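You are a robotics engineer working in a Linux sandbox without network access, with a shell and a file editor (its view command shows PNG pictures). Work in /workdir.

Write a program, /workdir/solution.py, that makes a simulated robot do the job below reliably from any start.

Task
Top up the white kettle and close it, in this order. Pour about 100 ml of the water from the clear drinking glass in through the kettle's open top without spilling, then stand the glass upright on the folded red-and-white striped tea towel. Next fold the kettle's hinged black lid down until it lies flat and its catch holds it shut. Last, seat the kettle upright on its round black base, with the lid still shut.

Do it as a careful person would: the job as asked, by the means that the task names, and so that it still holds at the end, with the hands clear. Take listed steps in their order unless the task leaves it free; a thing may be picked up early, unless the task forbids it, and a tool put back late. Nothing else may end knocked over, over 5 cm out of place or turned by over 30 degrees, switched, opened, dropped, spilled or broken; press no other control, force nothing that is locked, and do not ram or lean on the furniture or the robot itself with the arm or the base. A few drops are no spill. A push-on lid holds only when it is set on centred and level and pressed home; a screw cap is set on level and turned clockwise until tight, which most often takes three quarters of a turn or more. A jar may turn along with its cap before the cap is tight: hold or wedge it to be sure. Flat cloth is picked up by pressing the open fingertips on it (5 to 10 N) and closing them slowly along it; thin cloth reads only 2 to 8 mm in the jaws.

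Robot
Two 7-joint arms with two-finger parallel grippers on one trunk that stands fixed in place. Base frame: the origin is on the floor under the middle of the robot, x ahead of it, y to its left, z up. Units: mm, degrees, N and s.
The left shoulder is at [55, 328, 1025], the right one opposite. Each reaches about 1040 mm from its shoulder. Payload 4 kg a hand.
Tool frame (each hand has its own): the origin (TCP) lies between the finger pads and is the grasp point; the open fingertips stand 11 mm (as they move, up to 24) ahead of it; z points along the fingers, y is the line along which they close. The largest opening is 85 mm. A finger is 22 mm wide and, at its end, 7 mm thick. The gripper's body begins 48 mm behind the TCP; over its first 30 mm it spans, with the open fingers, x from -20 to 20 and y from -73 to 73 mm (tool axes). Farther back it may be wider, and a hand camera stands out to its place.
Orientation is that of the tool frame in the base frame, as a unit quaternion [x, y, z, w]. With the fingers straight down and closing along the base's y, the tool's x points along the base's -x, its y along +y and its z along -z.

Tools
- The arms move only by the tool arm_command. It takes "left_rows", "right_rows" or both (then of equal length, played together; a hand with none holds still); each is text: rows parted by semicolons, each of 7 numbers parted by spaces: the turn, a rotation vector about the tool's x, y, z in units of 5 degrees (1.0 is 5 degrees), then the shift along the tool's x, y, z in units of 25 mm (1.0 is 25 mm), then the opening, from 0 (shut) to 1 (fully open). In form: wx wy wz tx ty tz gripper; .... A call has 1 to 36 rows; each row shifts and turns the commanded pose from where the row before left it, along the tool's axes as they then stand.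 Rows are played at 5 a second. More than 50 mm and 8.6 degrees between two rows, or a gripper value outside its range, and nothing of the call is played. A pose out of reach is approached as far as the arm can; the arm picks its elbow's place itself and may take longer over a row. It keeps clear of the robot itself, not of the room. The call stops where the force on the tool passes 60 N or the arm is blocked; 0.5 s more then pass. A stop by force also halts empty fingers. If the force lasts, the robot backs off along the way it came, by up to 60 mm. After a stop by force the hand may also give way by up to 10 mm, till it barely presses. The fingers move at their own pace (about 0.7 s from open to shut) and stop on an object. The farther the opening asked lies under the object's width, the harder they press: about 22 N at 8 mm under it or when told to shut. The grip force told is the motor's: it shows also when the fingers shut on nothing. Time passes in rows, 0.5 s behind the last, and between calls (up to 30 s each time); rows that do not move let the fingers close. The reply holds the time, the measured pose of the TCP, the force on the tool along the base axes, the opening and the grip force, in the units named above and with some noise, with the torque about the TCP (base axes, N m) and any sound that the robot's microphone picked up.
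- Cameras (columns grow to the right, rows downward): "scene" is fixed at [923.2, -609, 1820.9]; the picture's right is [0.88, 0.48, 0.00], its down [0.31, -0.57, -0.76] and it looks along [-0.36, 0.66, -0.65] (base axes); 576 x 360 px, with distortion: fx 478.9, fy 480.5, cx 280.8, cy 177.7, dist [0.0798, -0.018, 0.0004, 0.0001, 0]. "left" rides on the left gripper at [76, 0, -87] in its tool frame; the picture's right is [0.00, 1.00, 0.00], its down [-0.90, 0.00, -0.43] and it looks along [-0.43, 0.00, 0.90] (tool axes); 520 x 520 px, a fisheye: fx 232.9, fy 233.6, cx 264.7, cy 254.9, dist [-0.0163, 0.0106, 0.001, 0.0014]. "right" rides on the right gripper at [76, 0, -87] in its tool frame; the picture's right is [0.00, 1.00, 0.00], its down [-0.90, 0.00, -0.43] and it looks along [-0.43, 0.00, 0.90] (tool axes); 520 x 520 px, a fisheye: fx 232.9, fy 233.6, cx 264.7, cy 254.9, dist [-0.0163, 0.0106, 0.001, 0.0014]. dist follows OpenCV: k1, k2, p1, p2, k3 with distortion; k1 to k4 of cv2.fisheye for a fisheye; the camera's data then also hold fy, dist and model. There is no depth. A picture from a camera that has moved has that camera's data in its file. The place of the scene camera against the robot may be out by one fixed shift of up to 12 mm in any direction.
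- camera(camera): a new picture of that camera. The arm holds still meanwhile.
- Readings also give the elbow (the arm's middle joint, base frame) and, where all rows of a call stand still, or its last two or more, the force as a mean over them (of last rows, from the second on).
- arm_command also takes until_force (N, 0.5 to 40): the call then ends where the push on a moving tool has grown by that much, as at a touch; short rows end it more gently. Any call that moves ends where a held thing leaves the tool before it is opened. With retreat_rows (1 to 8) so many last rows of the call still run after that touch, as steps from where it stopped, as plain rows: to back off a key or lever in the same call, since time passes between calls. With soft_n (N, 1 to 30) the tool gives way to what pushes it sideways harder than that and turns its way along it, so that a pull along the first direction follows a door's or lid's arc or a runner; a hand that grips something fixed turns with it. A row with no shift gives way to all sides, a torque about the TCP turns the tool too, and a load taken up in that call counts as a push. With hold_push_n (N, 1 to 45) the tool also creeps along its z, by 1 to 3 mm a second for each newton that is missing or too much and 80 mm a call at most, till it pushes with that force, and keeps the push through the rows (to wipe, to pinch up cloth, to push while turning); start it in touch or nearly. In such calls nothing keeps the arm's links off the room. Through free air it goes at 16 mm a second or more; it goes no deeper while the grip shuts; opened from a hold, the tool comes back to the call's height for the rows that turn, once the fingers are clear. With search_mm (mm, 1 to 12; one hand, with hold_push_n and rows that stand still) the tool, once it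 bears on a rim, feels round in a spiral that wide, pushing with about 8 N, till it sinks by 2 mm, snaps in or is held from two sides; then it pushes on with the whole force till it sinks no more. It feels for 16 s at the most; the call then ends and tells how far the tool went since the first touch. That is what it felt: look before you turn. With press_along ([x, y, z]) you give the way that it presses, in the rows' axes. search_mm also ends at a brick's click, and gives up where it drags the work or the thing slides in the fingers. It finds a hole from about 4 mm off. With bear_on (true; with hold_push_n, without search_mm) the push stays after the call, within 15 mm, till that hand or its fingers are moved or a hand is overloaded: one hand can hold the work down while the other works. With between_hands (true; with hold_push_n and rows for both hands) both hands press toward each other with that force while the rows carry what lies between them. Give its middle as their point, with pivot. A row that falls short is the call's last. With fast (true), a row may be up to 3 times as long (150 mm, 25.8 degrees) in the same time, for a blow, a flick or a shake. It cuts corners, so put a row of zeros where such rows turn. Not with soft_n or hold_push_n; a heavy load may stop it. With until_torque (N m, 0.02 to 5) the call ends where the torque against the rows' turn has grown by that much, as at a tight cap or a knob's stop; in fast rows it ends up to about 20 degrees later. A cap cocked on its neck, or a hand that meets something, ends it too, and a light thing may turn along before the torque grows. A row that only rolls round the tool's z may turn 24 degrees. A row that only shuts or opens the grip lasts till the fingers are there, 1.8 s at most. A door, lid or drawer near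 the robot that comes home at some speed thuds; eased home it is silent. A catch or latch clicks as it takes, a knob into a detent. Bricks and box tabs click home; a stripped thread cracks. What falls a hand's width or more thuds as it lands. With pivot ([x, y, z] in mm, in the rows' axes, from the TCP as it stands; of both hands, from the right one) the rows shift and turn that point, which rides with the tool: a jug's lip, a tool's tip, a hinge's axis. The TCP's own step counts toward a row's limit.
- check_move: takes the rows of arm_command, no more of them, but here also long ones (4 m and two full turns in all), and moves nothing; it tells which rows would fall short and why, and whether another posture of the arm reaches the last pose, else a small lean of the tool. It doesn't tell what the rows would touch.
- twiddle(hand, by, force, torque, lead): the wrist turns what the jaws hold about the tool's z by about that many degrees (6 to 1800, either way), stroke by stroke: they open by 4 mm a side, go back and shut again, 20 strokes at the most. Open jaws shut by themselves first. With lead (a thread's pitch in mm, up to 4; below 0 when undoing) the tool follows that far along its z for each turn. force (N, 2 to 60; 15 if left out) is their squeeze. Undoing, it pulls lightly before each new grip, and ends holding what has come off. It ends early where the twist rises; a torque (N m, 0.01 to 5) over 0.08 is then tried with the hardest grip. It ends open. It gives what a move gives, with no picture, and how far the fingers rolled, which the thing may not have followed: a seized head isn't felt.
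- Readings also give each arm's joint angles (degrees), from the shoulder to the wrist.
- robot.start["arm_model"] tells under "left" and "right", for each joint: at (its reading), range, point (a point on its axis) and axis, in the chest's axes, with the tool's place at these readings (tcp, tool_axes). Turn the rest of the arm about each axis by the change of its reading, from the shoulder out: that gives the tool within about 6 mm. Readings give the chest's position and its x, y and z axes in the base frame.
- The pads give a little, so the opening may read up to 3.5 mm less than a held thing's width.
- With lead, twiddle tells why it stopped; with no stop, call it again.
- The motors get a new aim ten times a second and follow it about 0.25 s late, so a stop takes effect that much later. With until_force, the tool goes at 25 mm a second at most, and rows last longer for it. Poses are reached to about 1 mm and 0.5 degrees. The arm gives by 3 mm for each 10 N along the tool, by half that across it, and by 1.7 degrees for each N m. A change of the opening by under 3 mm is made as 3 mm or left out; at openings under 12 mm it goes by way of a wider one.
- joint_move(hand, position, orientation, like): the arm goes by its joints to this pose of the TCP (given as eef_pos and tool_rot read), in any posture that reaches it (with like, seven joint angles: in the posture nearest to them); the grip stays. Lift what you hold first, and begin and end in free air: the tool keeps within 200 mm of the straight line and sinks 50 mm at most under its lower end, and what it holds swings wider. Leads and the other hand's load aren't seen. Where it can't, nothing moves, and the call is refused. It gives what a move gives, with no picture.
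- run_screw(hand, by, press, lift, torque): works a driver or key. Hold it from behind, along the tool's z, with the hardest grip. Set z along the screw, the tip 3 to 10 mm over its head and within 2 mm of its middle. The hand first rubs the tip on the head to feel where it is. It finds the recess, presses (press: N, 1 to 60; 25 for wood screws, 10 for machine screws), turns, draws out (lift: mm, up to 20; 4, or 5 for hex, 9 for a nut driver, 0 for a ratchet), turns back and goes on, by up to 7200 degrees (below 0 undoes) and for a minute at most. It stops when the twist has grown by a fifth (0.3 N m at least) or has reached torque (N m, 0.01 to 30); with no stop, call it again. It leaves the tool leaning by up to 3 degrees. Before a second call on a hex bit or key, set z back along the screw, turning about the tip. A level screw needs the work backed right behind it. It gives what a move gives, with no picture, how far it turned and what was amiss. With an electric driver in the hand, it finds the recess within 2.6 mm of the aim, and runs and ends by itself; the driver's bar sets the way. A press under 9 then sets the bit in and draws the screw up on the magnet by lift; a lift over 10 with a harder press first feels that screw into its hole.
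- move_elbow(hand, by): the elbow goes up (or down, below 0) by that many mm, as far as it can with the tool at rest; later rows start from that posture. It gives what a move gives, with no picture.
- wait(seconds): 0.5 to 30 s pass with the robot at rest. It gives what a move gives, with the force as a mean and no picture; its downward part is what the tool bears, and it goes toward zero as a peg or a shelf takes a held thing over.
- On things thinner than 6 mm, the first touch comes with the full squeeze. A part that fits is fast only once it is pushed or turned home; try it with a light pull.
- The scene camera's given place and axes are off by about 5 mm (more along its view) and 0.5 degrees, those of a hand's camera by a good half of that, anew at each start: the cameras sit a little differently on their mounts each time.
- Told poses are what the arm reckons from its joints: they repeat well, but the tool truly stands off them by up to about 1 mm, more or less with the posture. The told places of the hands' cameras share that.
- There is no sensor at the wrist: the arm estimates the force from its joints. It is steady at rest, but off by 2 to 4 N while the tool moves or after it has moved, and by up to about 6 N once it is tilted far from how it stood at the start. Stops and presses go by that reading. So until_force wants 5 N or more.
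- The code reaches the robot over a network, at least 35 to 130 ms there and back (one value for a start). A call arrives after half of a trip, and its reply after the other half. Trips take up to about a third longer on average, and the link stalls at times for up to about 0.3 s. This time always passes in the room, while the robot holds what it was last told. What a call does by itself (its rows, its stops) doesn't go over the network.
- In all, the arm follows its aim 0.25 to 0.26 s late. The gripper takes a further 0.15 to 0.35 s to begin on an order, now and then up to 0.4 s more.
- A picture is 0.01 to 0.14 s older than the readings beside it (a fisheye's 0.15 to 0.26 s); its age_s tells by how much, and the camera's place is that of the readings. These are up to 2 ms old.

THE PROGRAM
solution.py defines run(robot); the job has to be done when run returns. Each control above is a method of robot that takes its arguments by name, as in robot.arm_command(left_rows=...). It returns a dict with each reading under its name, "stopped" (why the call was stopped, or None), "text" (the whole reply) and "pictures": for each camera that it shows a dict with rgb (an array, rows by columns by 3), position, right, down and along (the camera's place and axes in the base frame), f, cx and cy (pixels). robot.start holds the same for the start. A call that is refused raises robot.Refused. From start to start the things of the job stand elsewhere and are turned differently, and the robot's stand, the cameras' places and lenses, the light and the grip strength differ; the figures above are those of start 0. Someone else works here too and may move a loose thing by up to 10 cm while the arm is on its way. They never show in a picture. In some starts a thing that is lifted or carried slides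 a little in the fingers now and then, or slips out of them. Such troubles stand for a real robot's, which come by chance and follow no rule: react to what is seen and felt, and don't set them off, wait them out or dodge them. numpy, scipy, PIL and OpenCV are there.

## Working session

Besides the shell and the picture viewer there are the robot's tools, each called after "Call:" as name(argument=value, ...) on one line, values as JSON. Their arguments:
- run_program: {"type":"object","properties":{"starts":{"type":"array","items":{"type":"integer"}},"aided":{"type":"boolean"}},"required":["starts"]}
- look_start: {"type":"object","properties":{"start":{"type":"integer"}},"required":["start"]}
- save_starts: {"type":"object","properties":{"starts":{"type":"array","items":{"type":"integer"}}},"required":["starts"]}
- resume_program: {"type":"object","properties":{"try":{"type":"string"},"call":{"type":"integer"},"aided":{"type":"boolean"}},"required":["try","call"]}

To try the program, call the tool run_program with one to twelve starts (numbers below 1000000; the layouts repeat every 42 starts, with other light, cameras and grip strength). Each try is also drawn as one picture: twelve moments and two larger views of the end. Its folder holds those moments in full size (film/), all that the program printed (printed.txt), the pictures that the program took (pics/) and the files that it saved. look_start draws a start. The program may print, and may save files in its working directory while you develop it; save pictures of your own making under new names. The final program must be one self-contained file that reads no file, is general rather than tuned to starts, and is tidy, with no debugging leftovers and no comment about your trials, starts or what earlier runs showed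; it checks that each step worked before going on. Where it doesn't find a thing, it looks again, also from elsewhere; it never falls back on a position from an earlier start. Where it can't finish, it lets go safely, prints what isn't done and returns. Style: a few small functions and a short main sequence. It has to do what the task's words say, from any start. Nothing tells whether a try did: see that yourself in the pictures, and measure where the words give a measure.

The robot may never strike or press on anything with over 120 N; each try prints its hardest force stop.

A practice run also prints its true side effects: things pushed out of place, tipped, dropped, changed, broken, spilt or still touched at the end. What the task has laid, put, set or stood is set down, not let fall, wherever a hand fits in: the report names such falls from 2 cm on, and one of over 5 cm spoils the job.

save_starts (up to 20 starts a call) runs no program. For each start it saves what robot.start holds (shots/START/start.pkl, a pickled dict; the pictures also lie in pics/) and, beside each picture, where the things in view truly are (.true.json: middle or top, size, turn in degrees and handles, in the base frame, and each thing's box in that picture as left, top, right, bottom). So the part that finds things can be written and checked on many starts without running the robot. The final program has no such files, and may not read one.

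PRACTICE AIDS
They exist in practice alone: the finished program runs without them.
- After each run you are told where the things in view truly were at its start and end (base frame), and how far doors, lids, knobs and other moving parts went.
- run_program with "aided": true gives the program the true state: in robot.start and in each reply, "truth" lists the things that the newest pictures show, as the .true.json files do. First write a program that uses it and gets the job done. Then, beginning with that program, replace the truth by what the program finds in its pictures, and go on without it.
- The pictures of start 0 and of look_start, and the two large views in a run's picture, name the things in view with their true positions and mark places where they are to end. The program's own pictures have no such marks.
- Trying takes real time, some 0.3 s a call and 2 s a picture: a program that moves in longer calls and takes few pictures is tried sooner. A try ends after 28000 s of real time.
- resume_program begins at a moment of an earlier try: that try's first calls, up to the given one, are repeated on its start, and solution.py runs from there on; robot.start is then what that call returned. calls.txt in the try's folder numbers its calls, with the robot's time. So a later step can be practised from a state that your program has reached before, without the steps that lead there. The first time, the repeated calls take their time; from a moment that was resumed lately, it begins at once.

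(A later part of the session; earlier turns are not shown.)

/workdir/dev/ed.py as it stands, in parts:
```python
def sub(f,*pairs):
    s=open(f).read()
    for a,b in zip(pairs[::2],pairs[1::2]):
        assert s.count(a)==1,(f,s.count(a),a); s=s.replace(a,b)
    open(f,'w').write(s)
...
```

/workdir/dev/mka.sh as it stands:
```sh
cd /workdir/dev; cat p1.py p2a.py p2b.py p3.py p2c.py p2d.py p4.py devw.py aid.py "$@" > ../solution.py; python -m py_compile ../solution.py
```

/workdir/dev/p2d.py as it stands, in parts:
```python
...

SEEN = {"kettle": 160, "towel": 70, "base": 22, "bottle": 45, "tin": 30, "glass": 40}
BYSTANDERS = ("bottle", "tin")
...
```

```bash
cd /workdir/dev; cat p4.py devw.py aid.py ed.py ds.py ov.py
```

```text
# ---------------------------------------------------------------- the steps

PORTION = 100.0


def overlook(arm, middle):
    """Raise the arm over the worktop; gives three pictures from its hand and one of the scene."""
    raised, views, pictures = arm.pose, overview(arm, middle), []
    raised[:3, 3] = arm.shoulder + 300 * heading(bearing(raised[:3, 3] - arm.shoulder)) + 255 * UP
    arm.go([raised])
    arm.unwind(arm.postures(views[0][None], 0, np.zeros(7))[0])
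    for view in views:
        arm.go([view])
        pictures.append(arm.look())
    return [hand for hand, _ in pictures] + [pictures[-1][1]]


def calibrate(arm, pictures, plane):
    """Learn from the granite how the cameras sit and show colours; gives the corrected pictures and the bare granite."""
    errors = camera_errors(pictures, plane)
    kinds = [0, 0, 0, 1]
    pictures = [Picture(picture.data, picture.body, errors[kind]) for picture, kind in zip(pictures, kinds)]
    bare = bare_worktop(pictures[:3], plane)
    spots = plane[bare][None, ::7]
    colours = [picture.sample(cv2.blur(picture.colour, (7, 7)), spots)[picture.sees(spots, NO_SPHERES)] for picture in pictures]
    learnt = [(errors[0], np.median(np.vstack(colours[:3]), 0)), (errors[1], np.median(colours[3], 0))]
    arm.cameras = dict(zip(arm.cameras, learnt))
    return [Picture(picture.data, picture.body, *learnt[kind]) for picture, kind in zip(pictures, kinds)], bare


def find_all(arm, world, pictures, middle):
    """Find the things; while some are hidden, look behind the kettle and around the worktop."""
    for turn in (0, 60, -60, 180):
        if discover(pictures, world):
            return
        kettle = world.get("kettle", pose(middle))[:3, 3]
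        spot = kettle + 160 * heading(bearing(kettle - pictures[0].eye) + turn) + 40 * UP
        if turn and set(SEEN) - set(world) <= set(BYSTANDERS):
            return
        print(' again', end='')
        if go_to(arm, world, view_plans(world, spot)) is not None:
            pictures.append(arm.look()[0])
    raise Unfinished("not all things can be found")


def survey(robot):
    """Choose the arm that is nearer to the work, and find the walls and the things."""
    middle = worktop_middle(Picture(robot.start["pictures"]["scene"]))
    arm, idle = sorted((Arm(robot, hand) for hand in ("left", "right")),
                       key=lambda arm: np.linalg.norm(arm.shoulder - middle))
    arm.other = idle
    plane = middle + grid(*[np.arange(-600, 600, 2.5)] * 2, [0])[:, :, 0]
    pictures, bare = calibrate(arm, overlook(arm, middle), plane)
    normals, distances = find_walls(plane, bare, arm.shoulder)
    tiles = plane[::24, ::24].reshape(-1, 3)
    tiles = tiles[(cKDTree(plane[bare][::5]).query(tiles)[0] < 140) & np.all(tiles @ normals.T < distances + 10, 1)]
    idle_limbs = line([*idle.chain(idle.joints)[1][1:], idle.pose[:3, 3]], 25)
    own_body = np.vstack([idle_limbs[:, None] + 5.5 * STAR, MAST[:, None] + 4 * STAR]).reshape(-1, 3)
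    world = World((normals, distances), own_body, tiles)
    find_all(arm, world, pictures, middle)
    footprints = np.vstack([placed(world[name], SHAPES[name]) for name in world if name not in BYSTANDERS])
    world.walls = normals, np.maximum(distances, np.max(footprints @ normals.T, 0) + 2)
    return arm, world


def travel(arm, world, plan, lean):
    """Go to the plan's start; if need be, the empty hand first unwinds its wrist high over the worktop."""
    room, start = Room(arm, world, (), arm.load, arm.width), (arm.pose, arm.lean)
    legs = room.route(start, arm.joints, plan, lean)
    if not legs and not arm.load:
        yaw = bearing(world["kettle"][:3, 3] + world["towel"][:3, 3] - 2 * arm.shoulder)
        rests = {bend: arm.senses * [yaw, 8, 0, 90, 0, bend, 0] for bend in (-20, 20)}
        for rest in rests.values():
            legs = legs or room.route((arm.chain(rest)[0], 0), rest, plan, lean)
            if legs:
                break
        rising = legs and room.route(start, arm.joints, [arm.chain(rests[np.copysign(20, arm.joints[5])])[0]], 0)
        if not rising:
            print(' cannot', end='')
            return False
        print(' unwind', end='')
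        for leg in rising:
            arm.take(*leg)
        arm.unwind(rests[np.copysign(20, arm.joints[5])])
        arm.take([arm.chain(rest)[0]], [rest])
    for leg in legs or ():
        arm.take(*leg)
    print(' cannot' if legs is None else '', end='')
    return legs is not None


def go_to(arm, world, plans, touched=(), to_hold=None):
    """Go to the start of the best plan that can be reached; gives its key, or None."""
    room = Room(arm, world, touched, arm.load or to_hold, arm.width)
    for key, lean in itertools.islice(ranked(room, plans, arm.pose), 12):
        if travel(arm, world, plans[key], lean):
            return key
    return None


def look_for(arm, world, name):
    """Search for a thing from several places around the one where it was last seen."""
    for spot in world[name][:3, 3] + ring(120, 40, 4):
        if go_to(arm, world, view_plans(world, spot, arm.load)) is not None:
            if observe(arm, world, name):
                return
            score, place = search(arm.look(), world, name, world.tiles)
            if score > 1.2 * SEEN[name]:
                world[name] = place
                return
    raise Unfinished(f"the {name} cannot be found")


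def approach(arm, world, name, planner, touching=True, to_hold=None):
    """Go to the start of the best plan and look at the thing from there; plan anew if something has moved."""
    for attempt in range(5):
        key, before = go_to(arm, world, planner(), (name,) * touching, to_hold), world.but()
        if key is None:
            raise Unfinished(f"there is no clear way to the {name}")
        if not observe(arm, world, name) and not attempt and not arm.hooks:
            look_for(arm, world, name)
        elif all(apart(before[other], world[other])[0] < 15 for other in world if other != arm.holding):
            plans = planner()
            if key in plans:
                return key, plans[key]
    raise Unfinished(f"the {name} does not stay in its place")


def inspect(arm, world, name):
    approach(arm, world, name, lambda: view_plans(world, world[name][:3, 3] + 20 * UP), touching=False)


def arrange_kettle(arm, world, score):
    """Slide and turn the kettle, stroke by stroke, if that makes room for the steps to come."""
    for _ in range(8):
        stroke = next_stroke(arm, world, score)
        if stroke is None:
            return
        print(' arrange', np.round([apart(stroke, np.eye(4))[0], turn_of(stroke)[2]]), end='')
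        arm.grip(PINCH_OPENING)
        _, plan = approach(arm, world, "kettle", lambda: pinch_plans(world, world["kettle"] @ stroke))
        arm.follow(plan[:2], 15, until_force=15)
        if apart(arm.pose, plan[1])[0] < 5 and 3 < arm.grip(0) < 28:
            arm.guide(plan[1:-1])
            world["kettle"] = world["kettle"] @ stroke
            plan.reverse()
        arm.grip(PINCH_OPENING)
        arm.go(plan[:1], 15)
        observe(arm, world, "kettle")


def take_glass(arm, world):
    unhindered = {pitch: glass_score(arm, world.but(kettle=pose(-1000 * UP)), pitch) for pitch in GLASS_GRIPS}
    pitch = max(GLASS_GRIPS, key=lambda pitch: unhindered[pitch] - pitch / 3)
    arrange_kettle(arm, world, lambda world: min(pour_score(arm, world, pitch),
                                                 ENOUGH + glass_score(arm, world, pitch) - unhindered[pitch]))
    arm.grip(OPEN)
    inspect(arm, world, "glass")
    for attempt in range(4):
        _, plan = approach(arm, world, "glass", lambda: take_plans(world, glass_grip(pitch)))
        stand, world.fill = world["glass"], 0
        arm.go(plan[:2], 12)
        arm.load = "glass", glass_grip(pitch)
        arm.first_grip = arm.load[1]
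        arm.grip(0)
        if arm.holds():
            arm.follow(plan[2:], 6)
        if arm.holds():
            observe(arm, world)
            if apart(arm.load[1], arm.first_grip)[0] < 12 or attempt > 1:
                return
            set_down(arm, stand @ np.linalg.inv(arm.load[1]))
        world["glass"], arm.load = stand, None
        arm.grip(OPEN)
        arm.go(plan[:1], 15)
    raise Unfinished("the glass cannot be held")


def pour(arm, world):
    """Gauge the water, tilt the glass as far as keeps all but the portion, gauge again and top up if need be."""
    (yaw, side), plan = approach(arm, world, "kettle", lambda: pour_plans(world, arm.load[1]), False)
    if world.lid_angle < 60:
        raise Unfinished("the kettle's lid is not open")

    def tilt(start, end, step):
        tilts = np.linspace(start, end, 1 + int(np.ceil(abs(end - start) / step)))
        arm.glide([pouring(world, arm.load[1], yaw, side, angle) for angle in tilts], 20)

    def gauge(*tilts):
        for start, end in zip(tilts, tilts[1:]):
            tilt(start, end, 5)
            track_load(arm, world, arm.look())
        return VOLUMES[world.fill.argmax()]

    full = gauge(0, 0, 15, 30)
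    goal = aim = full - PORTION
    for _ in range(3):
        steepest = tilt_to_keep(aim)
        tilt(30, steepest, 2)
        arm.call("wait", seconds=2)
        tilt(steepest, 30, 7)
        world.fill = -np.abs(VOLUMES - goal)
        left = gauge(30, 30, 10, 20, 30)
        print(' water %.0f -> %.0f at %.1f' % (full, left, steepest), end='')
        if left < goal + 10:
            break
        aim -= left - goal
    tilt(30, 0, 6)
    arm.go(plan[:1], 20)


def set_down(arm, expected):
    """Lower the tool until it bears at the expected height, or again and again above it."""
    for _ in range(3):
        arm.follow([pose(-8 * UP) @ expected], 3, until_force=8)
        if arm.pose[2, 3] < expected[2, 3] + 3:
            return
    print(' down %.1f' % (arm.pose[2, 3] - expected[2, 3]), end='')


def stand_glass(arm, world):
    _, plan = approach(arm, world, "towel", lambda: stand_plans(world, arm.load[1]))
    arm.go(plan[:2], 15)
    set_down(arm, plan[2])
    world["glass"], arm.load = pose([*(arm.pose @ arm.load[1])[:2, 3], WORKTOP + TOWEL_TOP]), None
    arm.grip(OPEN)
    arm.go(plan[3:], 12)
    if not observe(arm, world, "glass"):
        inspect(arm, world, "glass")
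    if apart(world["glass"], world["towel"])[0] > 50:
        raise Unfinished("the glass does not stand on the towel")


def best_side(arm, world):
    """Make the kettle ready for shutting and lifting, and tell from which side to hook its handle."""
    seats = {side: seat_score(arm, world, kettle_grip(side))[0] for side in (1, -1)}

    def carry_score(world, side):
        return min(hook_score(arm, world, side), ENOUGH + seats[side] - max(seats.values()))

    print(' seats', np.round(list(seats.values())), end='')
    arrange_kettle(arm, world, lambda world: min(lid_score(arm, world), max(carry_score(world, side) for side in seats)))
    return max(seats, key=lambda side: carry_score(world, side))


def shut_lid(arm, world):
    best_side(arm, world)
    arm.grip(0)
    for _ in range(3):
        _, plan = approach(arm, world, "kettle", lambda: lid_plans(world))
        arm.follow(plan[:-2], 12)
        set_down(arm, plan[-2])
        arm.go(plan[-1:])
        if arm.heard_click:
            world.lid_angle = 0
        observe(arm, world, "kettle")
        if arm.heard_click and world.lid_angle == 0:
            return
    if world.lid_angle:
        raise Unfinished("the lid does not stay shut")


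def hook_kettle(arm, world, side):
    """Hook the handle and lift the kettle; tells whether its weight is on the hand."""
    arm.grip(OPEN)
    inspect(arm, world, "kettle")
    load = "kettle", kettle_grip(side)
    _, plan = approach(arm, world, "kettle", lambda: {side: hook_plan(world, side)}, to_hold=load)
    arm.go(plan[:2], 12)
    empty = arm.weight
    arm.go(plan[2:3], 5)
    arm.grip(HOOK_OPENING)
    arm.load = "kettle", load[1] @ pose((-5, 9 * side, 4), (side, 3, 2 * side))
    arm.go([pose(22 * UP) @ plan[2]], 4)
    print(' lift %.0f' % (arm.weight - empty), end='')
    if arm.weight - empty < 8:
        arm.go(plan[2:3], 4)
        return False
    arm.go(plan[3:], 6)
    observe(arm, world)
    return True


def lower_kettle(arm, world):
    """Bring the kettle down into the base; go up and down again while its cord draws the base aside."""
    short = seat_score(arm, world, arm.load[1])[1]
    print(' short', short, end='')
    yaw, plan = approach(arm, world, "base", lambda: seat_plans(arm, world, arm.load[1], short))
    arm.go(plan[:2], 6)
    for attempt in range(5):
        if attempt:
            arm.follow([pose(14 * UP) @ arm.pose], 3)
        observe(arm, world, "base")
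        if short:
            arm.follow(seat_plans(arm, world, arm.load[1], short)[yaw][2:3], 3)
            observe(arm, world, "base")
        plan = seat_plans(arm, world, arm.load[1], short)[yaw]
        arm.follow([plan[2], pose(-1 * UP) @ plan[3]], 2)
        observe(arm, world, "base")
        print(' off', (world["kettle"] - world["base"])[:3, 3], 'F%.0f' % arm.weight, end='')
        if off_centre(world) < 6:
            return


def off_centre(world):
    return np.hypot(*(world["kettle"] - world["base"])[:2, 3])


def unhook(arm, world, side):
    arm.follow([pose(-5 * UP) @ arm.pose], 3)
    kettle, arm.load, arm.opening = world["kettle"], None, OPEN
    height = WORKTOP + BASE_FLOOR * (off_centre(world) < 40)
    world["kettle"] = pose([*kettle[:2, 3], height], bearing(kettle[:3, 0]) * UP)
    away, low = hook_plan(world, side)[:2]
    arm.go([low, low, away], 6)
    observe(arm, world, "kettle")


def seat_kettle(arm, world):
    arm.grip(OPEN)
    inspect(arm, world, "base")
    for _ in range(3):
        side = best_side(arm, world)
        if hook_kettle(arm, world, side):
            lower_kettle(arm, world)
        unhook(arm, world, side)
        inspect(arm, world, "kettle")
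        observe(arm, world, "base")
        print(' final', (world["kettle"] - world["base"])[:2, 3], end='')
        if off_centre(world) < 10:
            return
    raise Unfinished("the kettle does not sit on its base")


def run(robot):
    arm, world = survey(robot)
    take_glass(arm, world)
    pour(arm, world)
    stand_glass(arm, world)
    shut_lid(arm, world)
    seat_kettle(arm, world)
# dev helpers: true world of a saved start
def true_poses(T):
    W={}
    if 'kettle' in T:
        k=T['kettle']; c=np.array(k['centre'][:2]+[0.])-33*heading(k['yaw']); c[2]=k['foot_top_z'][0] if k['tilt']==0 else k['centre'][2]-98
        W['kettle']=pose(c,k['yaw']*UP); lid=T.get('kettle lid')
        if k['tilt'] and lid and lid['centre'][2]-k['centre'][2]<115:
            d=(np.array(lid['centre'])-k['centre'])@W['kettle'][:3,:3]; ty=np.degrees(np.arctan2(d[0],d[2])-np.arctan2(4.7-33,101)); tx=-np.degrees(np.arctan2(d[1],101))
            K=pose(k['centre'],k['yaw']*UP)@pose(turn=(tx,ty,0)); W['kettle']=K@pose((-33,0,-98))
    for a,b in (('glass','drinking glass'),('towel','folded tea towel'),('base','kettle base'),('bottle','bottle of washing-up liquid'),('tin','empty condensed milk tin')):
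        if b in T:
            t=T[b]; c=t.get('centre') or t['top']; W[a]=pose(list(c[:2])+[c[2]-46 if a=='glass' else WORKTOP],t['yaw']*UP*(a=='towel'))
    return W
def idle_points(arm):
    tool_pose,points=arm.chain(arm.joints)
    spine=line([*points[1:],tool_pose[:3,3]],25)
    return np.vstack([spine[:,None]+5.5*STAR,MAST[:,None]+4*STAR]).reshape(-1,3)

# ---- dev harness: logging, and comparing perception with the truth
import pickle,sys,traceback,time
np.set_printoptions(precision=1,suppress=True,linewidth=200)
LOG=[]; TRACE=[]; TRUTH={}; META={}; FRESH=set()
class Proxy:
    def __init__(s,robot): s._r=robot; s.start=robot.start; s.Refused=robot.Refused; s.n=0; s.last=robot.start; s.note(robot.start)
    def note(s,r):
        for t in r.get('truth',[]): TRUTH.setdefault(t['name'],{}).update(t); FRESH.add(t['name'])
    def __getattr__(s,name):
        def call(**k):
            r=getattr(s._r,name)(**k); s.n+=1
            if name=='camera':
                if k['camera']!='scene': FRESH.clear()
                s.note(r); st=[f.name for f in traceback.extract_stack()]
                LOG.append(dict(where=[x for x in st if x in globals() and x not in('run','look','_real','_observe')],n=s.n,cam=k['camera'],pic=r['pictures'][k['camera']],truth=r.get('truth'),all=copy.deepcopy(TRUTH),last={a:b for a,b in s.last.items() if a not in('pictures','truth')}))
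            elif name!='check_move':
                s.last=r; TRACE.append((s.n,name,{a:b for a,b in r.items() if a not in('pictures','truth')}))
                if 'heard' in r['text']: print(' [%d'%s.n,[l for l in r['text'].split('\n') if 'heard' in l][0][7:40]+']',end='')
            return r
        return call
LIMIT={'kettle':5,'glass':5,'base':6,'towel':22,'bottle':20,'tin':20}
def compare(world,names):
    W=true_poses(TRUTH)
    for n in names:
        if n in W and n in world:
            e,a=np.hypot(*(world[n]-W[n])[:2,3]),apart(world[n],W[n])[1]
            if e>LIMIT[n] or (n=='kettle' and a>4): print(' ERR%d %s %.0f'%(len(LOG)-2,n[:2],e)+('/%.0f'%a if n=='kettle' else ''),end='')
_observe=observe
def observe(arm,world,target=None):
    before=world.but(); load=arm.load; shown=_observe(arm,world,target)
    for l in LOG[-2:]: l.update(name=target,load=load,before=(dict(before),before.lid_angle),after=(dict(world),world.lid_angle),grip=arm.load)
    if target and not shown: print(' UNSEEN%d'%(len(LOG)-2),target[:2],end='')
    moved_=[n for n in world if n!=arm.holding and apart(before[n],world[n])[0]>15]
    for n in moved_: print(' MOVED%d %s %.0f'%(len(LOG)-2,n[:2],apart(before[n],world[n])[0]),end='')
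    if before.lid_angle!=world.lid_angle: print(' LID%.0f'%world.lid_angle,end='')
    if TRUTH: compare(world,{target,*moved_,arm.holding if not arm.hooks or world['kettle'][2,3]<960 else None})
    return shown
_survey=survey
def survey(robot):
    arm,world=_survey(robot); META.update(hand=arm.hand,walls=world.walls,cameras=arm.cameras,idle=world.own_body,world=dict(world),tiles=world.tiles,middle=worktop_middle(Picture(robot.start["pictures"]["scene"])))
    n,d=world.walls; print('%s w%d'%(arm.hand[0],len(d)),end='')
    if len(d)==2:
        for nm,ex in(('bottle',(551,98)),('tin',(452,76))):
            if nm not in world or np.abs(d-n@world[nm][:3,3]-ex).max()>20: print(' ODD',nm,nm in world and d-n@world[nm][:3,3],end='')
    compare(world,['kettle','glass','base','towel']); return arm,world
_real=run
def run(robot):
    t=time.process_time()
    try: _real(Proxy(robot))
    except Exception as e: print(' FAILED',repr(e)[:130],[(f.name,f.lineno) for f in traceback.extract_tb(sys.exc_info()[2])][2:][-4:],end='')
    if 'kettle base' in TRUTH:
        W=true_poses(TRUTH); print(' END',(W['kettle']-W['base'])[:2,3],'z',TRUTH['kettle']['centre'][2]-1025,'tilt',TRUTH['kettle']['tilt'],end='')
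    print(' cpu%.0f'%(time.process_time()-t))
    META['trace']=TRACE; META['start']={k:v for k,v in robot.start.items()}
    pickle.dump((META,LOG),open('log.pkl','wb'))
def sub(f,*pairs):
    s=open(f).read()
    for a,b in zip(pairs[::2],pairs[1::2]):
        assert s.count(a)==1,(f,s.count(a),a); s=s.replace(a,b)
    open(f,'w').write(s)
def cut(f,a,b,new):
    s=open(f).read(); i=s.index(a); j=s.index(b,i+1) if b else len(s); open(f,'w').write(s[:i]+new+s[j:])
# dataset from logs
import pickle,sys,glob,time,os
for f in('p1','p2a','p2b','p3','p2c','p2d','devw'): exec(open(f+'.py').read())
import util
np.set_printoptions(precision=1,suppress=True,linewidth=200)
class R: pass
def arm_at(D,reply,h=None):
    r=R(); r.start=D.M['start']; a=Arm(r,h or D.M['hand']); a.reply=reply; return a
def load_run(d):
    M,L=pickle.load(open(f'/workdir/runs/{d}/log.pkl','rb')); D=R(); D.name=d; D.M=M; D.L=L
    if 'middle' in M: D.plane=M['middle']+grid(*[np.arange(-600, 600, 2.5)] * 2, [0])[:, :, 0]
    c=f'/workdir/runs/{d}/cal.pkl'
    if 'cameras' in M: D.err,D.granite=zip(*M['cameras'].values())
    elif os.path.exists(c): D.err,D.bare,D.granite=pickle.load(open(c,'rb'))
    return D
def pic(D,i):
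    l=D.L[i]; k=int(l['cam']=='scene')
    return Picture(l['pic'],np.vstack([arm_at(D,l['last'],h).body for h in('left','right')]),D.err[k],D.granite[k])
def true_at(D,i):
    j=i+1 if i+1<len(D.L) and D.L[i]['cam']!='scene' and D.L[i+1]['cam']=='scene' else i
    return true_poses(D.L[j]['all'])
def world_at(D,i,when='before'):
    w=World(D.M['walls'],D.M['idle'],D.M.get('tiles')); w.update(D.L[i][when][0]); w.lid_angle=D.L[i][when][1]; return w
def names(pat='0[3-9]*'):
    return [d.split('/')[-2] for d in sorted(glob.glob(f'/workdir/runs/{pat}/log.pkl'))]
from ds import *
def overlay(p,w,name,P,size=480,tag='',edges=None):
    E=moved(P,np.vstack(list(exact_edges(name,w.lid_angle).values())) if edges is None else edges); E=E[np.abs(np.sum(unit(E[:,0]-p.eye)*E[:,2],1))<0.065]
    al=p.project(E[:,0]); al=al[np.all((al>0)&(al<p.light.shape[::-1]),1)]
    if len(al)<3: return np.zeros((size,size,3),np.uint8)
    E=E[p.sees(E[:,0],blockers(w.but(**{name:P}),name))]
    uv=p.project(E[:,0]); c0=(al.max(0)+al.min(0))/2; s=min(4,size*.8/np.ptp(al,axis=0).max())
    A=np.array([[s,0,size/2-s*c0[0]],[0,s,size/2-s*c0[1]]]); im=cv2.warpAffine(np.clip(255*(p.data['rgb']/255.)**0.7,0,255).astype(np.uint8),A,(size,size),flags=cv2.INTER_CUBIC)
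    for u in uv@A[:,:2].T+A[:,2]: cv2.circle(im,tuple(np.round(u*16).astype(int)),14,(0,255,0) if name=='towel' else (255,0,0),-1,cv2.LINE_AA,4)
    cv2.putText(im,tag,(2,14),0,0.5,(255,255,0),1); return im
if __name__=='__main__':
    ims=[]
    for a in sys.argv[1:]:
        d,i=a.split(':'); i=int(i); D=load_run(d); W=true_at(D,i); w=World(None,None); w.update(W); w.lid_angle=D.L[i+1]['all']['kettle lid']['now']; n=D.L[i]['name']
        ps=[pic(D,i),pic(D,i+1)]; s,P=Fit(ps,w,n).refine(W[n],(0,1,5))
        ims+=[overlay(p,w,n,P,tag='%s %.0f %.1f/%.1f'%(a,s,*apart(P,W[n]))) for p in ps]
    util.save('v.png',util.grid(ims,4))
```

```bash
cd /workdir/dev; python - <<'E'
from ed import *
sub('p2d.py','"glass": 40}','"glass": 30}')
E
sh mka.sh; cat x4.py
```

```text
def _real(robot):
    M,L=pickle.load(open('/workdir/runs/030_start76/log.pkl','rb')); st=dict(M['start']); st.update(robot.start); robot.start=st
    arm=Arm(robot,M['hand']); world=World(M['walls'],M['idle']); META['hand']=arm.hand; arm.opening=60; load=L[45]['load']; arm.load=load
    side=min((1,-1),key=lambda s:apart(kettle_grip(s),load[1])[1])
    def see():
        arm.reply=robot.wait(seconds=0.7); robot.camera(camera='scene'); world.update(true_poses(TRUTH))
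    def show(t):
        see(); k=TRUTH['kettle']; print(t,'off',(world['kettle']-world['base'])[:3,3],'tilt',k['tilt'],'base',world['base'][:2,3],'F',arm.read('ft_force'),end=' | ')
    for d,a in ((5,0),(8,90),(8,180),(11,270),(11,0),(14,90),(18,180),(0,0)):
        for _ in range(2):
            see(); goal=world['base'][:3,3]+d*heading(a)+31*UP; K=world['kettle']; arm.follow([pose(goal-K[:3,3])@arm.pose],3)
        show('%d hover'%d); arm.follow([pose(-15*UP)@arm.pose],2); show('down')
        arm.follow([pose(-5*UP)@arm.pose],3); arm.opening=OPEN; arm.load=None; plan=hook_plan(world,side); arm.go([plan[1],plan[1]],6); show('free'); print()
        plan=hook_plan(world,side); arm.go(plan[1:2],5); arm.go(plan[2:3],5); arm.grip(60); arm.load=load; arm.follow([pose(16*UP)@plan[2]],4)
```

Call:
run_program(starts=[3,5,14,20,23,24], aided=true)

```text
start 3: the program ran to its end; ended at 369 s after 233 calls; force stops 0; side effects: none; picture: runs/033_start3/film.png
truly, at the start (base frame, mm): drinking glass middle [616.0, -38.0, 956.0], turned 75.0 degrees; kettle middle [870.0, 63.0, 1008.0], turned -98.0 degrees; folded tea towel middle [626.0, 202.0, 918.0], turned 30.0 degrees; kettle lid middle [868.0, 41.0, 1166.0], turned to 81.8 degrees (shut 0.0, open 82.0); kettle base top [897.0, 303.0, 927.0], turned 85.0 degrees
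truly, at the end (base frame, mm): drinking glass middle [613.0, 194.0, 973.0], turned 76.0 degrees; kettle middle [888.0, 277.0, 1024.0], turned -108.0 degrees; folded tea towel middle [626.0, 202.0, 918.0], turned 30.0 degrees; kettle lid middle [897.0, 304.0, 1125.0], turned to -0.0 degrees (shut 0.0, open 82.0); kettle switch middle [789.0, 284.0, 948.0], turned to 0.0 degrees (shut 0.0, open 14.0); kettle base middle [897.0, 303.0, 921.0], turned 175.0 degrees; kettle base cord middle [960.0, 153.0, 974.0]; top kitchen unit drawer middle [725.0, 199.0, 787.0], slid to 0.0 (shut 0.0, open 475.0); kettle base plug middle [1088.0, 140.0, 1080.0], turned -90.0 degrees; empty condensed milk tin middle [1030.0, 30.0, 951.0], turned -180.0 degrees; washing-up liquid cap middle [1008.0, -69.0, 1091.0], turned -90.0 degrees; bottle of washing-up liquid middle [1008.0, -69.0, 1002.0], turned -90.0 degrees; second kitchen unit drawer middle [725.0, 199.0, 642.0], slid to 0.0 (shut 0.0, open 475.0)
truly, parts that move: kettle lid turns from 0 (shut) to 82 (open) degrees: 81.8 at the start, -0 to 82 on the way, -0 at the end; kettle switch turns from 0 (shut) to 14 (open) degrees: 0 at the start, 0 to 0 on the way, 0 at the end; top kitchen unit drawer slides from 0 (shut) to 475 (open) mm: 0 at the start, 0 to 0 on the way, 0 at the end; tap spout turns from 0 (shut) to 60 (open) degrees: 0 at the start, 0 to 0 on the way, 0 at the end; second kitchen unit drawer slides from 0 (shut) to 475 (open) mm: 0 at the start, 0 to 0 on the way, 0 at the end
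 againl w2 ODD tin [459.5 100.8] unwind water 150 -> 54 at 71.8 ERR30 gl 5 seats [20. 20.] arrange [  0. -15.] [156 click] seats [20. 20.] lift 16 MOVED48 ti 25 short 0 off [-0.   3.1 16.5] F15 final [0.7 4.4] END [1.2 5.4] z -1.0 tilt 0 cpu53

start 5: the program ran to its end; ended at 471 s after 320 calls; force stops 0; side effects: none; picture: runs/033_start5/film.png
truly, at the start (base frame, mm): drinking glass middle [655.0, 134.0, 956.0], turned 72.0 degrees; kettle middle [914.0, 33.0, 1008.0], turned -89.0 degrees; folded tea towel middle [646.0, 362.0, 918.0], turned 129.0 degrees; kettle lid middle [915.0, 11.0, 1166.0], turned to 81.8 degrees (shut 0.0, open 82.0); kettle base top [934.0, 329.0, 927.0], turned 163.0 degrees
truly, at the end (base frame, mm): drinking glass middle [647.0, 347.0, 973.0], turned 72.0 degrees; kettle middle [915.0, 353.0, 1024.0], turned 135.0 degrees; folded tea towel middle [646.0, 362.0, 918.0], turned 129.0 degrees; kettle lid middle [934.0, 332.0, 1125.0], turned to -0.0 degrees (shut 0.0, open 82.0); kettle base middle [934.0, 329.0, 921.0], turned -107.0 degrees; kettle base cord middle [1075.0, 176.0, 943.0]; top kitchen unit drawer middle [775.0, 199.0, 787.0], slid to 0.0 (shut 0.0, open 475.0); kettle base plug middle [1138.0, 140.0, 1080.0], turned -90.0 degrees; empty condensed milk tin middle [1080.0, 30.0, 951.0], turned -180.0 degrees; washing-up liquid cap middle [1058.0, -69.0, 1091.0], turned -90.0 degrees; bottle of washing-up liquid middle [1058.0, -69.0, 1002.0], turned -90.0 degrees; second kitchen unit drawer middle [775.0, 199.0, 642.0], slid to 0.0 (shut 0.0, open 475.0)
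truly, parts that move: kettle lid turns from 0 (shut) to 82 (open) degrees: 81.8 at the start, -0 to 81.9 on the way, -0 at the end; kettle switch turns from 0 (shut) to 14 (open) degrees: 0 at the start, 0 to 0 on the way, 0 at the end; top kitchen unit drawer slides from 0 (shut) to 475 (open) mm: 0 at the start, 0 to 0 on the way, 0 at the end; second kitchen unit drawer slides from 0 (shut) to 475 (open) mm: 0 at the start, 0 to 0 on the way, 0 at the end; tap spout turns from 0 (shut) to 60 (open) degrees: 0 at the start, 0 to 0 on the way, 0 at the end
 againl w2 unwind water 140 -> 43 at 74.4 seats [12. 20.] arrange [  0. -45.] arrange [  0. -45.] arrange [60.  0.] arrange [  0. -45.] [254 click] seats [12. 20.] lift 15 short 0 cannot off [ 2.5  5.3 17.9] F16 final [ 1.7 -1.6] END [4.3 0.7] z -1.0 tilt 0 cpu67

start 14: the program ran to its end; ended at 325 s after 228 calls; force stops 0; side effects: none; picture: runs/033_start14/film.png
truly, at the start (base frame, mm): drinking glass middle [520.0, 121.0, 956.0], turned 122.0 degrees; kettle middle [780.0, 72.0, 1008.0], turned 121.0 degrees; folded tea towel middle [587.0, 340.0, 918.0], turned -117.0 degrees; kettle lid middle [768.0, 90.0, 1166.0], turned to 81.8 degrees (shut 0.0, open 82.0); kettle base top [953.0, 375.0, 927.0], turned -3.0 degrees
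truly, at the end (base frame, mm): drinking glass middle [580.0, 329.0, 973.0], turned 144.0 degrees; kettle middle [936.0, 388.0, 1027.0], turned 135.0 degrees; folded tea towel middle [587.0, 340.0, 918.0], turned -117.0 degrees; kettle lid middle [957.0, 374.0, 1129.0], turned to -0.0 degrees (shut 0.0, open 82.0); kettle base cord middle [983.0, 277.0, 958.0]; kettle base middle [960.0, 364.0, 921.0], turned 94.0 degrees; kettle base plug middle [1088.0, 190.0, 1080.0], turned -90.0 degrees; empty condensed milk tin middle [1030.0, 80.0, 951.0], turned -180.0 degrees; top kitchen unit drawer middle [725.0, 249.0, 787.0], slid to 0.0 (shut 0.0, open 475.0); washing-up liquid cap middle [1008.0, -19.0, 1091.0], turned -90.0 degrees; bottle of washing-up liquid middle [1008.0, -19.0, 1002.0], turned -90.0 degrees
truly, parts that move: kettle lid turns from 0 (shut) to 82 (open) degrees: 81.8 at the start, -0 to 81.8 on the way, -0 at the end; kettle switch turns from 0 (shut) to 14 (open) degrees: 0 at the start, 0 to 0 on the way, 0 at the end; top kitchen unit drawer slides from 0 (shut) to 475 (open) mm: 0 at the start, 0 to 0 on the way, 0 at the end; second kitchen unit drawer slides from 0 (shut) to 475 (open) mm: 0 at the start, 0 to 0 on the way, 0 at the end; tap spout turns from 0 (shut) to 60 (open) degrees: 0 at the start, 0 to 0 on the way, 0 at the end
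l w2 arrange [60.  0.] arrange [  0. -15.] water 167 -> 63 at 67.9 seats [-2. 12.] [146 click] seats [-2. 12.] lift 15 short 15 off [-0.3 -4.  24. ] F7 LID20 ERR60 ke 6/4 final [-2.3 -2.9] END [-1.6 -5.1] z 2.0 tilt 4 cpu53

start 20: the program ran to its end; ended at 294 s after 203 calls; force stops 0; side effects: none; picture: runs/033_start20/film.png
truly, at the start (base frame, mm): drinking glass middle [519.0, 1.0, 956.0], turned -90.0 degrees; kettle middle [728.0, -64.0, 1008.0], turned -126.0 degrees; folded tea towel middle [604.0, 387.0, 918.0], turned 52.0 degrees; kettle lid middle [716.0, -82.0, 1166.0], turned to 81.8 degrees (shut 0.0, open 82.0); kettle base top [891.0, 343.0, 927.0], turned 148.0 degrees
truly, at the end (base frame, mm): drinking glass middle [602.0, 378.0, 973.0], turned -81.0 degrees; kettle middle [881.0, 313.0, 1024.0], turned -109.0 degrees; folded tea towel middle [604.0, 387.0, 918.0], turned 52.0 degrees; kettle lid middle [891.0, 339.0, 1125.0], turned to -0.0 degrees (shut 0.0, open 82.0); kettle base top [891.0, 343.0, 927.0], turned 148.0 degrees; kettle switch middle [782.0, 322.0, 948.0], turned to 0.0 degrees (shut 0.0, open 14.0); kettle base middle [891.0, 343.0, 921.0], turned -122.0 degrees; top kitchen unit drawer middle [725.0, 199.0, 787.0], slid to 0.0 (shut 0.0, open 475.0); kettle base cord middle [1018.0, 172.0, 943.0]; kettle base plug middle [1088.0, 140.0, 1080.0], turned -90.0 degrees; empty condensed milk tin middle [1030.0, 30.0, 951.0], turned -180.0 degrees; washing-up liquid cap middle [1008.0, -69.0, 1091.0], turned -90.0 degrees; second kitchen unit drawer middle [725.0, 199.0, 642.0], slid to 0.0 (shut 0.0, open 475.0)
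truly, parts that move: kettle lid turns from 0 (shut) to 82 (open) degrees: 81.8 at the start, -0 to 81.8 on the way, -0 at the end; kettle switch turns from 0 (shut) to 14 (open) degrees: 0 at the start, 0 to 0 on the way, 0 at the end; top kitchen unit drawer slides from 0 (shut) to 475 (open) mm: 0 at the start, 0 to 0 on the way, 0 at the end; second kitchen unit drawer slides from 0 (shut) to 475 (open) mm: 0 at the start, 0 to 0 on the way, 0 at the end; tap spout turns from 0 (shut) to 60 (open) degrees: 0 at the start, 0 to 0 on the way, 0 at the end
l w2 unwind water 181 -> 81 at 64.9 seats [20. 20.] [129 click] seats [20. 20.] lift 16 short 0 off [ 2.2  0.3 16.2] F14 final [-0.3 -0.5] END [0.7 1.2] z -1.0 tilt 0 cpu44

start 23: the program ran to its end; ended at 393 s after 242 calls; force stops 0; side effects: none; picture: runs/033_start23/film.png
truly, at the start (base frame, mm): drinking glass middle [521.0, 12.0, 956.0], turned 36.0 degrees; kettle middle [738.0, 5.0, 1008.0], turned -177.0 degrees; folded tea towel middle [702.0, 329.0, 918.0], turned 0.0 degrees; kettle lid middle [716.0, 3.0, 1166.0], turned to 81.8 degrees (shut 0.0, open 82.0)
truly, at the end (base frame, mm): drinking glass middle [691.0, 321.0, 973.0], turned 31.0 degrees; kettle middle [910.0, 224.0, 1024.0], turned -97.0 degrees; folded tea towel middle [702.0, 329.0, 918.0], turned 0.0 degrees; kettle lid middle [914.0, 252.0, 1125.0], turned to -0.0 degrees (shut 0.0, open 82.0); kettle switch middle [811.0, 211.0, 948.0], turned to 0.0 degrees (shut 0.0, open 14.0); kettle base middle [913.0, 256.0, 921.0], turned 1.0 degrees; kettle base cord middle [1016.0, 245.0, 953.0]; top kitchen unit drawer middle [725.0, 199.0, 787.0], slid to 0.0 (shut 0.0, open 475.0); kettle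 base plug middle [1088.0, 140.0, 1080.0], turned -90.0 degrees; empty condensed milk tin middle [1030.0, 30.0, 951.0], turned -180.0 degrees; washing-up liquid cap middle [1008.0, -69.0, 1091.0], turned -90.0 degrees; bottle of washing-up liquid middle [1008.0, -69.0, 1002.0], turned -90.0 degrees; second kitchen unit drawer middle [725.0, 199.0, 642.0], slid to 0.0 (shut 0.0, open 475.0)
truly, parts that move: kettle lid turns from 0 (shut) to 82 (open) degrees: 81.8 at the start, -0 to 81.9 on the way, -0 at the end; kettle switch turns from 0 (shut) to 14 (open) degrees: 0 at the start, 0 to 0 on the way, 0 at the end; top kitchen unit drawer slides from 0 (shut) to 475 (open) mm: 0 at the start, 0 to 0 on the way, 0 at the end; second kitchen unit drawer slides from 0 (shut) to 475 (open) mm: 0 at the start, 0 to 0 on the way, 0 at the end
l w2 arrange [ 0. 30.] unwind water 152 -> 53 at 71.3 seats [20. 20.] [160 click] seats [20. 20.] lift 15 short 0 ERR52 ke 5/1 off [ 3.2 -2.2 16.6] F12 final [ 1.4 -0.4] END [1.  0.8] z -1.0 tilt 0 cpu68

start 24: the program ran to its end; ended at 430 s after 296 calls; force stops 0; side effects: none; picture: runs/033_start24/film.png
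truly, at the start (base frame, mm): drinking glass middle [661.0, 49.0, 956.0], turned 30.0 degrees; kettle middle [893.0, 59.0, 1008.0], turned -102.0 degrees; folded tea towel middle [654.0, 354.0, 918.0], turned 117.0 degrees; kettle lid middle [889.0, 38.0, 1166.0], turned to 81.8 degrees (shut 0.0, open 82.0); kettle base top [943.0, 360.0, 927.0], turned 62.0 degrees
truly, at the end (base frame, mm): drinking glass middle [655.0, 342.0, 973.0], turned 49.0 degrees; kettle middle [940.0, 328.0, 1024.0], turned -93.0 degrees; folded tea towel middle [654.0, 354.0, 918.0], turned 117.0 degrees; kettle lid middle [942.0, 355.0, 1125.0], turned to -0.0 degrees (shut 0.0, open 82.0); kettle base top [943.0, 360.0, 927.0], turned 62.0 degrees; kettle switch middle [843.0, 308.0, 948.0], turned to 0.0 degrees (shut 0.0, open 14.0); kettle base middle [943.0, 360.0, 921.0], turned 152.0 degrees; kettle base cord middle [999.0, 209.0, 978.0]; top kitchen unit drawer middle [775.0, 199.0, 787.0], slid to 0.0 (shut 0.0, open 475.0); kettle base plug middle [1138.0, 140.0, 1080.0], turned -90.0 degrees; empty condensed milk tin middle [1080.0, 30.0, 951.0], turned -180.0 degrees; second kitchen unit drawer middle [775.0, 199.0, 642.0], slid to 0.0 (shut 0.0, open 475.0)
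truly, parts that move: kettle lid turns from 0 (shut) to 82 (open) degrees: 81.8 at the start, -0 to 82 on the way, -0 at the end; kettle switch turns from 0 (shut) to 14 (open) degrees: 0 at the start, 0 to 0 on the way, 0 at the end; top kitchen unit drawer slides from 0 (shut) to 475 (open) mm: 0 at the start, 0 to 0 on the way, 0 at the end; second kitchen unit drawer slides from 0 (shut) to 475 (open) mm: 0 at the start, 0 to 0 on the way, 0 at the end
 againl w2 unwind water 141 -> 45 at 74.1 seats [  5. -46.] arrange [  0. -45.] arrange [60. -0.] arrange [ 0. 15.] [210 click] MOVED48 to 110 ERR48 to 109 seats [  2. -46.] MOVED52 to 109 lift 14 short 30 UNSEEN64 ba off [ 0.1 -1.3 16.7] F11 final [-3.4 -1. ] END [-1.3  1. ] z -1.0 tilt 0 cpu57
```

View /workdir/runs/033_start14/film.png

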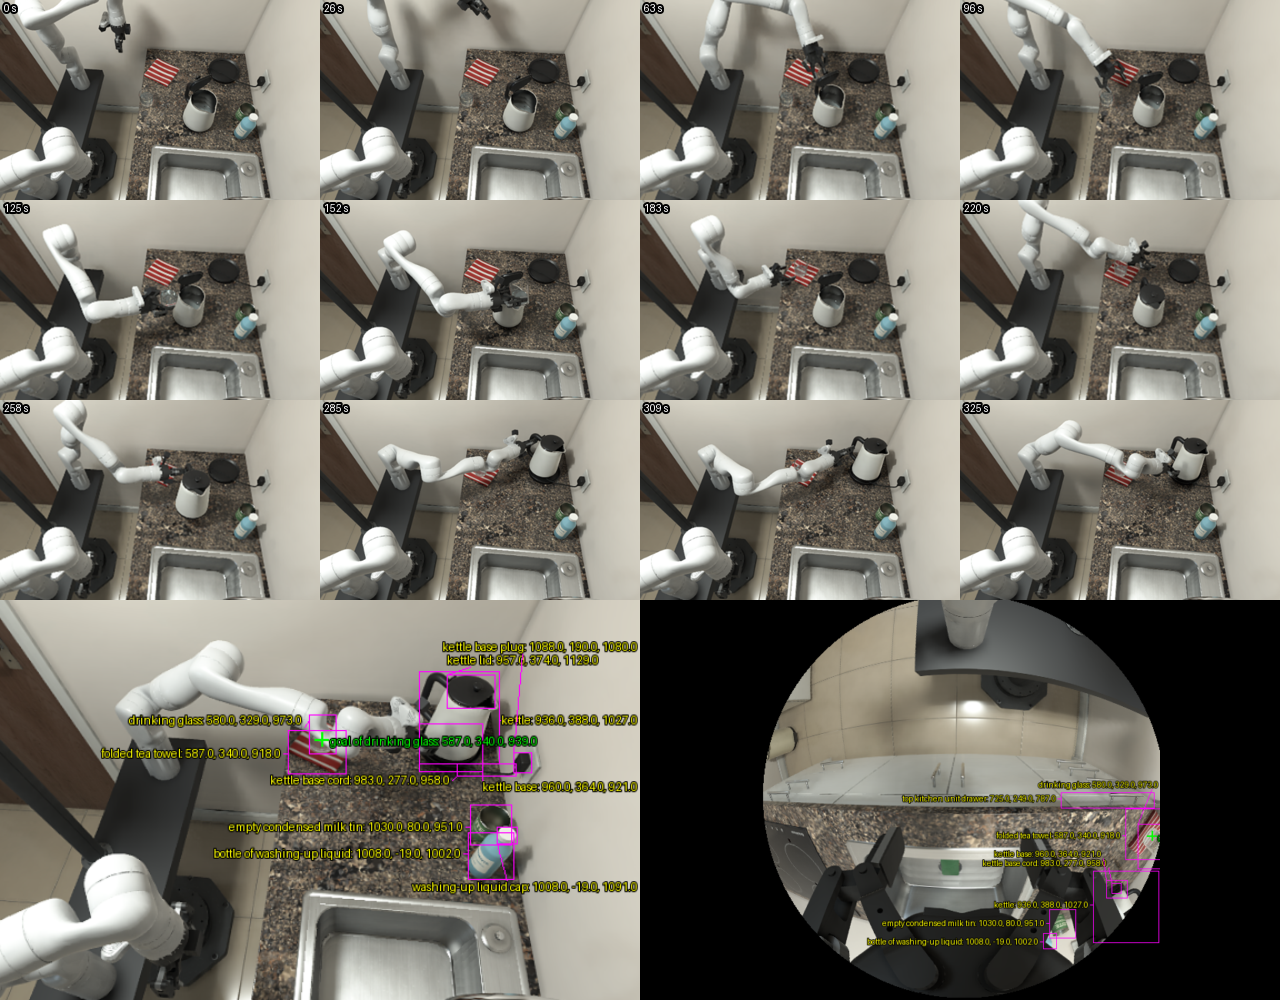

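```bash
cd /workdir/dev; cat sl.py; cat util.py; ls ../runs/033_start14 ../runs/033_start14/film; du -sh ../runs; df -h /workdir | tail -1
```

```text
import sys,pickle,glob,cv2,numpy as np
from util import grid
# sl.py RUNGLOB cam indices ncol scale
run,cam,idx,n,sc=sys.argv[1],sys.argv[2],sys.argv[3],int(sys.argv[4]),float(sys.argv[5])
ims=[]
for d in sorted(glob.glob(f'/workdir/runs/{run}')):
    M,L=pickle.load(open(d+'/log.pkl','rb'))
    L=[l for l in L if (l['cam']=='scene')==(cam=='scene')]
    sel=list(enumerate(L))
    sel=eval('sel['+idx+']') if idx[0] in '0123456789:-' else [s for s in sel if eval(idx,{'w':s[1]['where'],'name':s[1].get('name'),'i':s[0]})]
    for i,l in sel:
        im=cv2.resize(l['pic']['rgb'][:,:,::-1],None,fx=sc,fy=sc,interpolation=cv2.INTER_CUBIC if sc>1 else cv2.INTER_AREA).copy()
        cv2.putText(im,'%s %d %s %s'%(d.split('start')[-1],i,l['where'][0],l.get('name','')),(2,14),0,0.45,(0,255,255),1); ims.append(im)
cv2.imwrite('/workdir/dev/v.png',grid(ims,n))
import pickle,json,numpy as np,cv2
def load(i): return pickle.load(open(f'/workdir/shots/{i}/start.pkl','rb'))
def truth(i):
    T={}
    for c in ['left','right','scene']:
        for t in json.load(open(f'/workdir/shots/{i}/pics/000_{c}.true.json'))['things']:
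            T.setdefault(t['name'],{}).update(t)
    return T
def project(p,P):
    P=np.asarray(P,float)-p['position']
    x,y,z=P@np.array(p['right']),P@np.array(p['down']),P@np.array(p['along'])
    k=p['dist']
    if p['model']=='fisheye':
        r=np.hypot(x,y)+1e-9; t=np.arctan2(r,z); t2=t*t
        s=t*(1+t2*(k[0]+t2*(k[1]+t2*(k[2]+t2*k[3]))))/r
        u,v=x*s,y*s
    else:
        x,y=x/z,y/z; r2=x*x+y*y; s=1+r2*(k[0]+r2*(k[1]+r2*k[4]))
        u=x*s+2*k[2]*x*y+k[3]*(r2+2*x*x); v=y*s+k[2]*(r2+2*y*y)+2*k[3]*x*y
    return np.stack([p['cx']+p['f']*u,p['cy']+p['fy']*v],-1)
def rect(p,xs,ys,z=910):
    X,Y=np.meshgrid(xs,ys,indexing='ij')
    uv=project(p,np.stack([X,Y,np.full_like(X,z,dtype=float)],-1)).astype(np.float32)
    return cv2.remap(p['rgb'],uv[...,0],uv[...,1],cv2.INTER_LINEAR)
def loadpic(f):
    f=f.replace('.png','').replace('.json','')
    p=json.load(open(f+'.json')); p['rgb']=cv2.imread(f+'.png')[:,:,::-1].copy()
    for k in('position','right','down','along','dist'): p[k]=np.array(p[k],float)
    return p
def save(f,rgb): cv2.imwrite(f,np.ascontiguousarray(rgb[:,:,::-1]))
def grid(ims,n):
    ims=list(ims)
    while len(ims)%n: ims.append(np.zeros_like(ims[0]))
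    return np.vstack([np.hstack(ims[r:r+n]) for r in range(0,len(ims),n)])
../runs/033_start14:
calls.txt
film
film.png
log.pkl
pics
printed.txt
solution.py

../runs/033_start14/film:
00_0s.png
01_26s.png
02_63s.png
03_96s.png
04_125s.png
05_152s.png
06_183s.png
07_220s.png
08_258s.png
09_285s.png
10_309s.png
11_325s.png
3.4G	../runs
/dev/vda        252G  5.1G   77G   7% /
```

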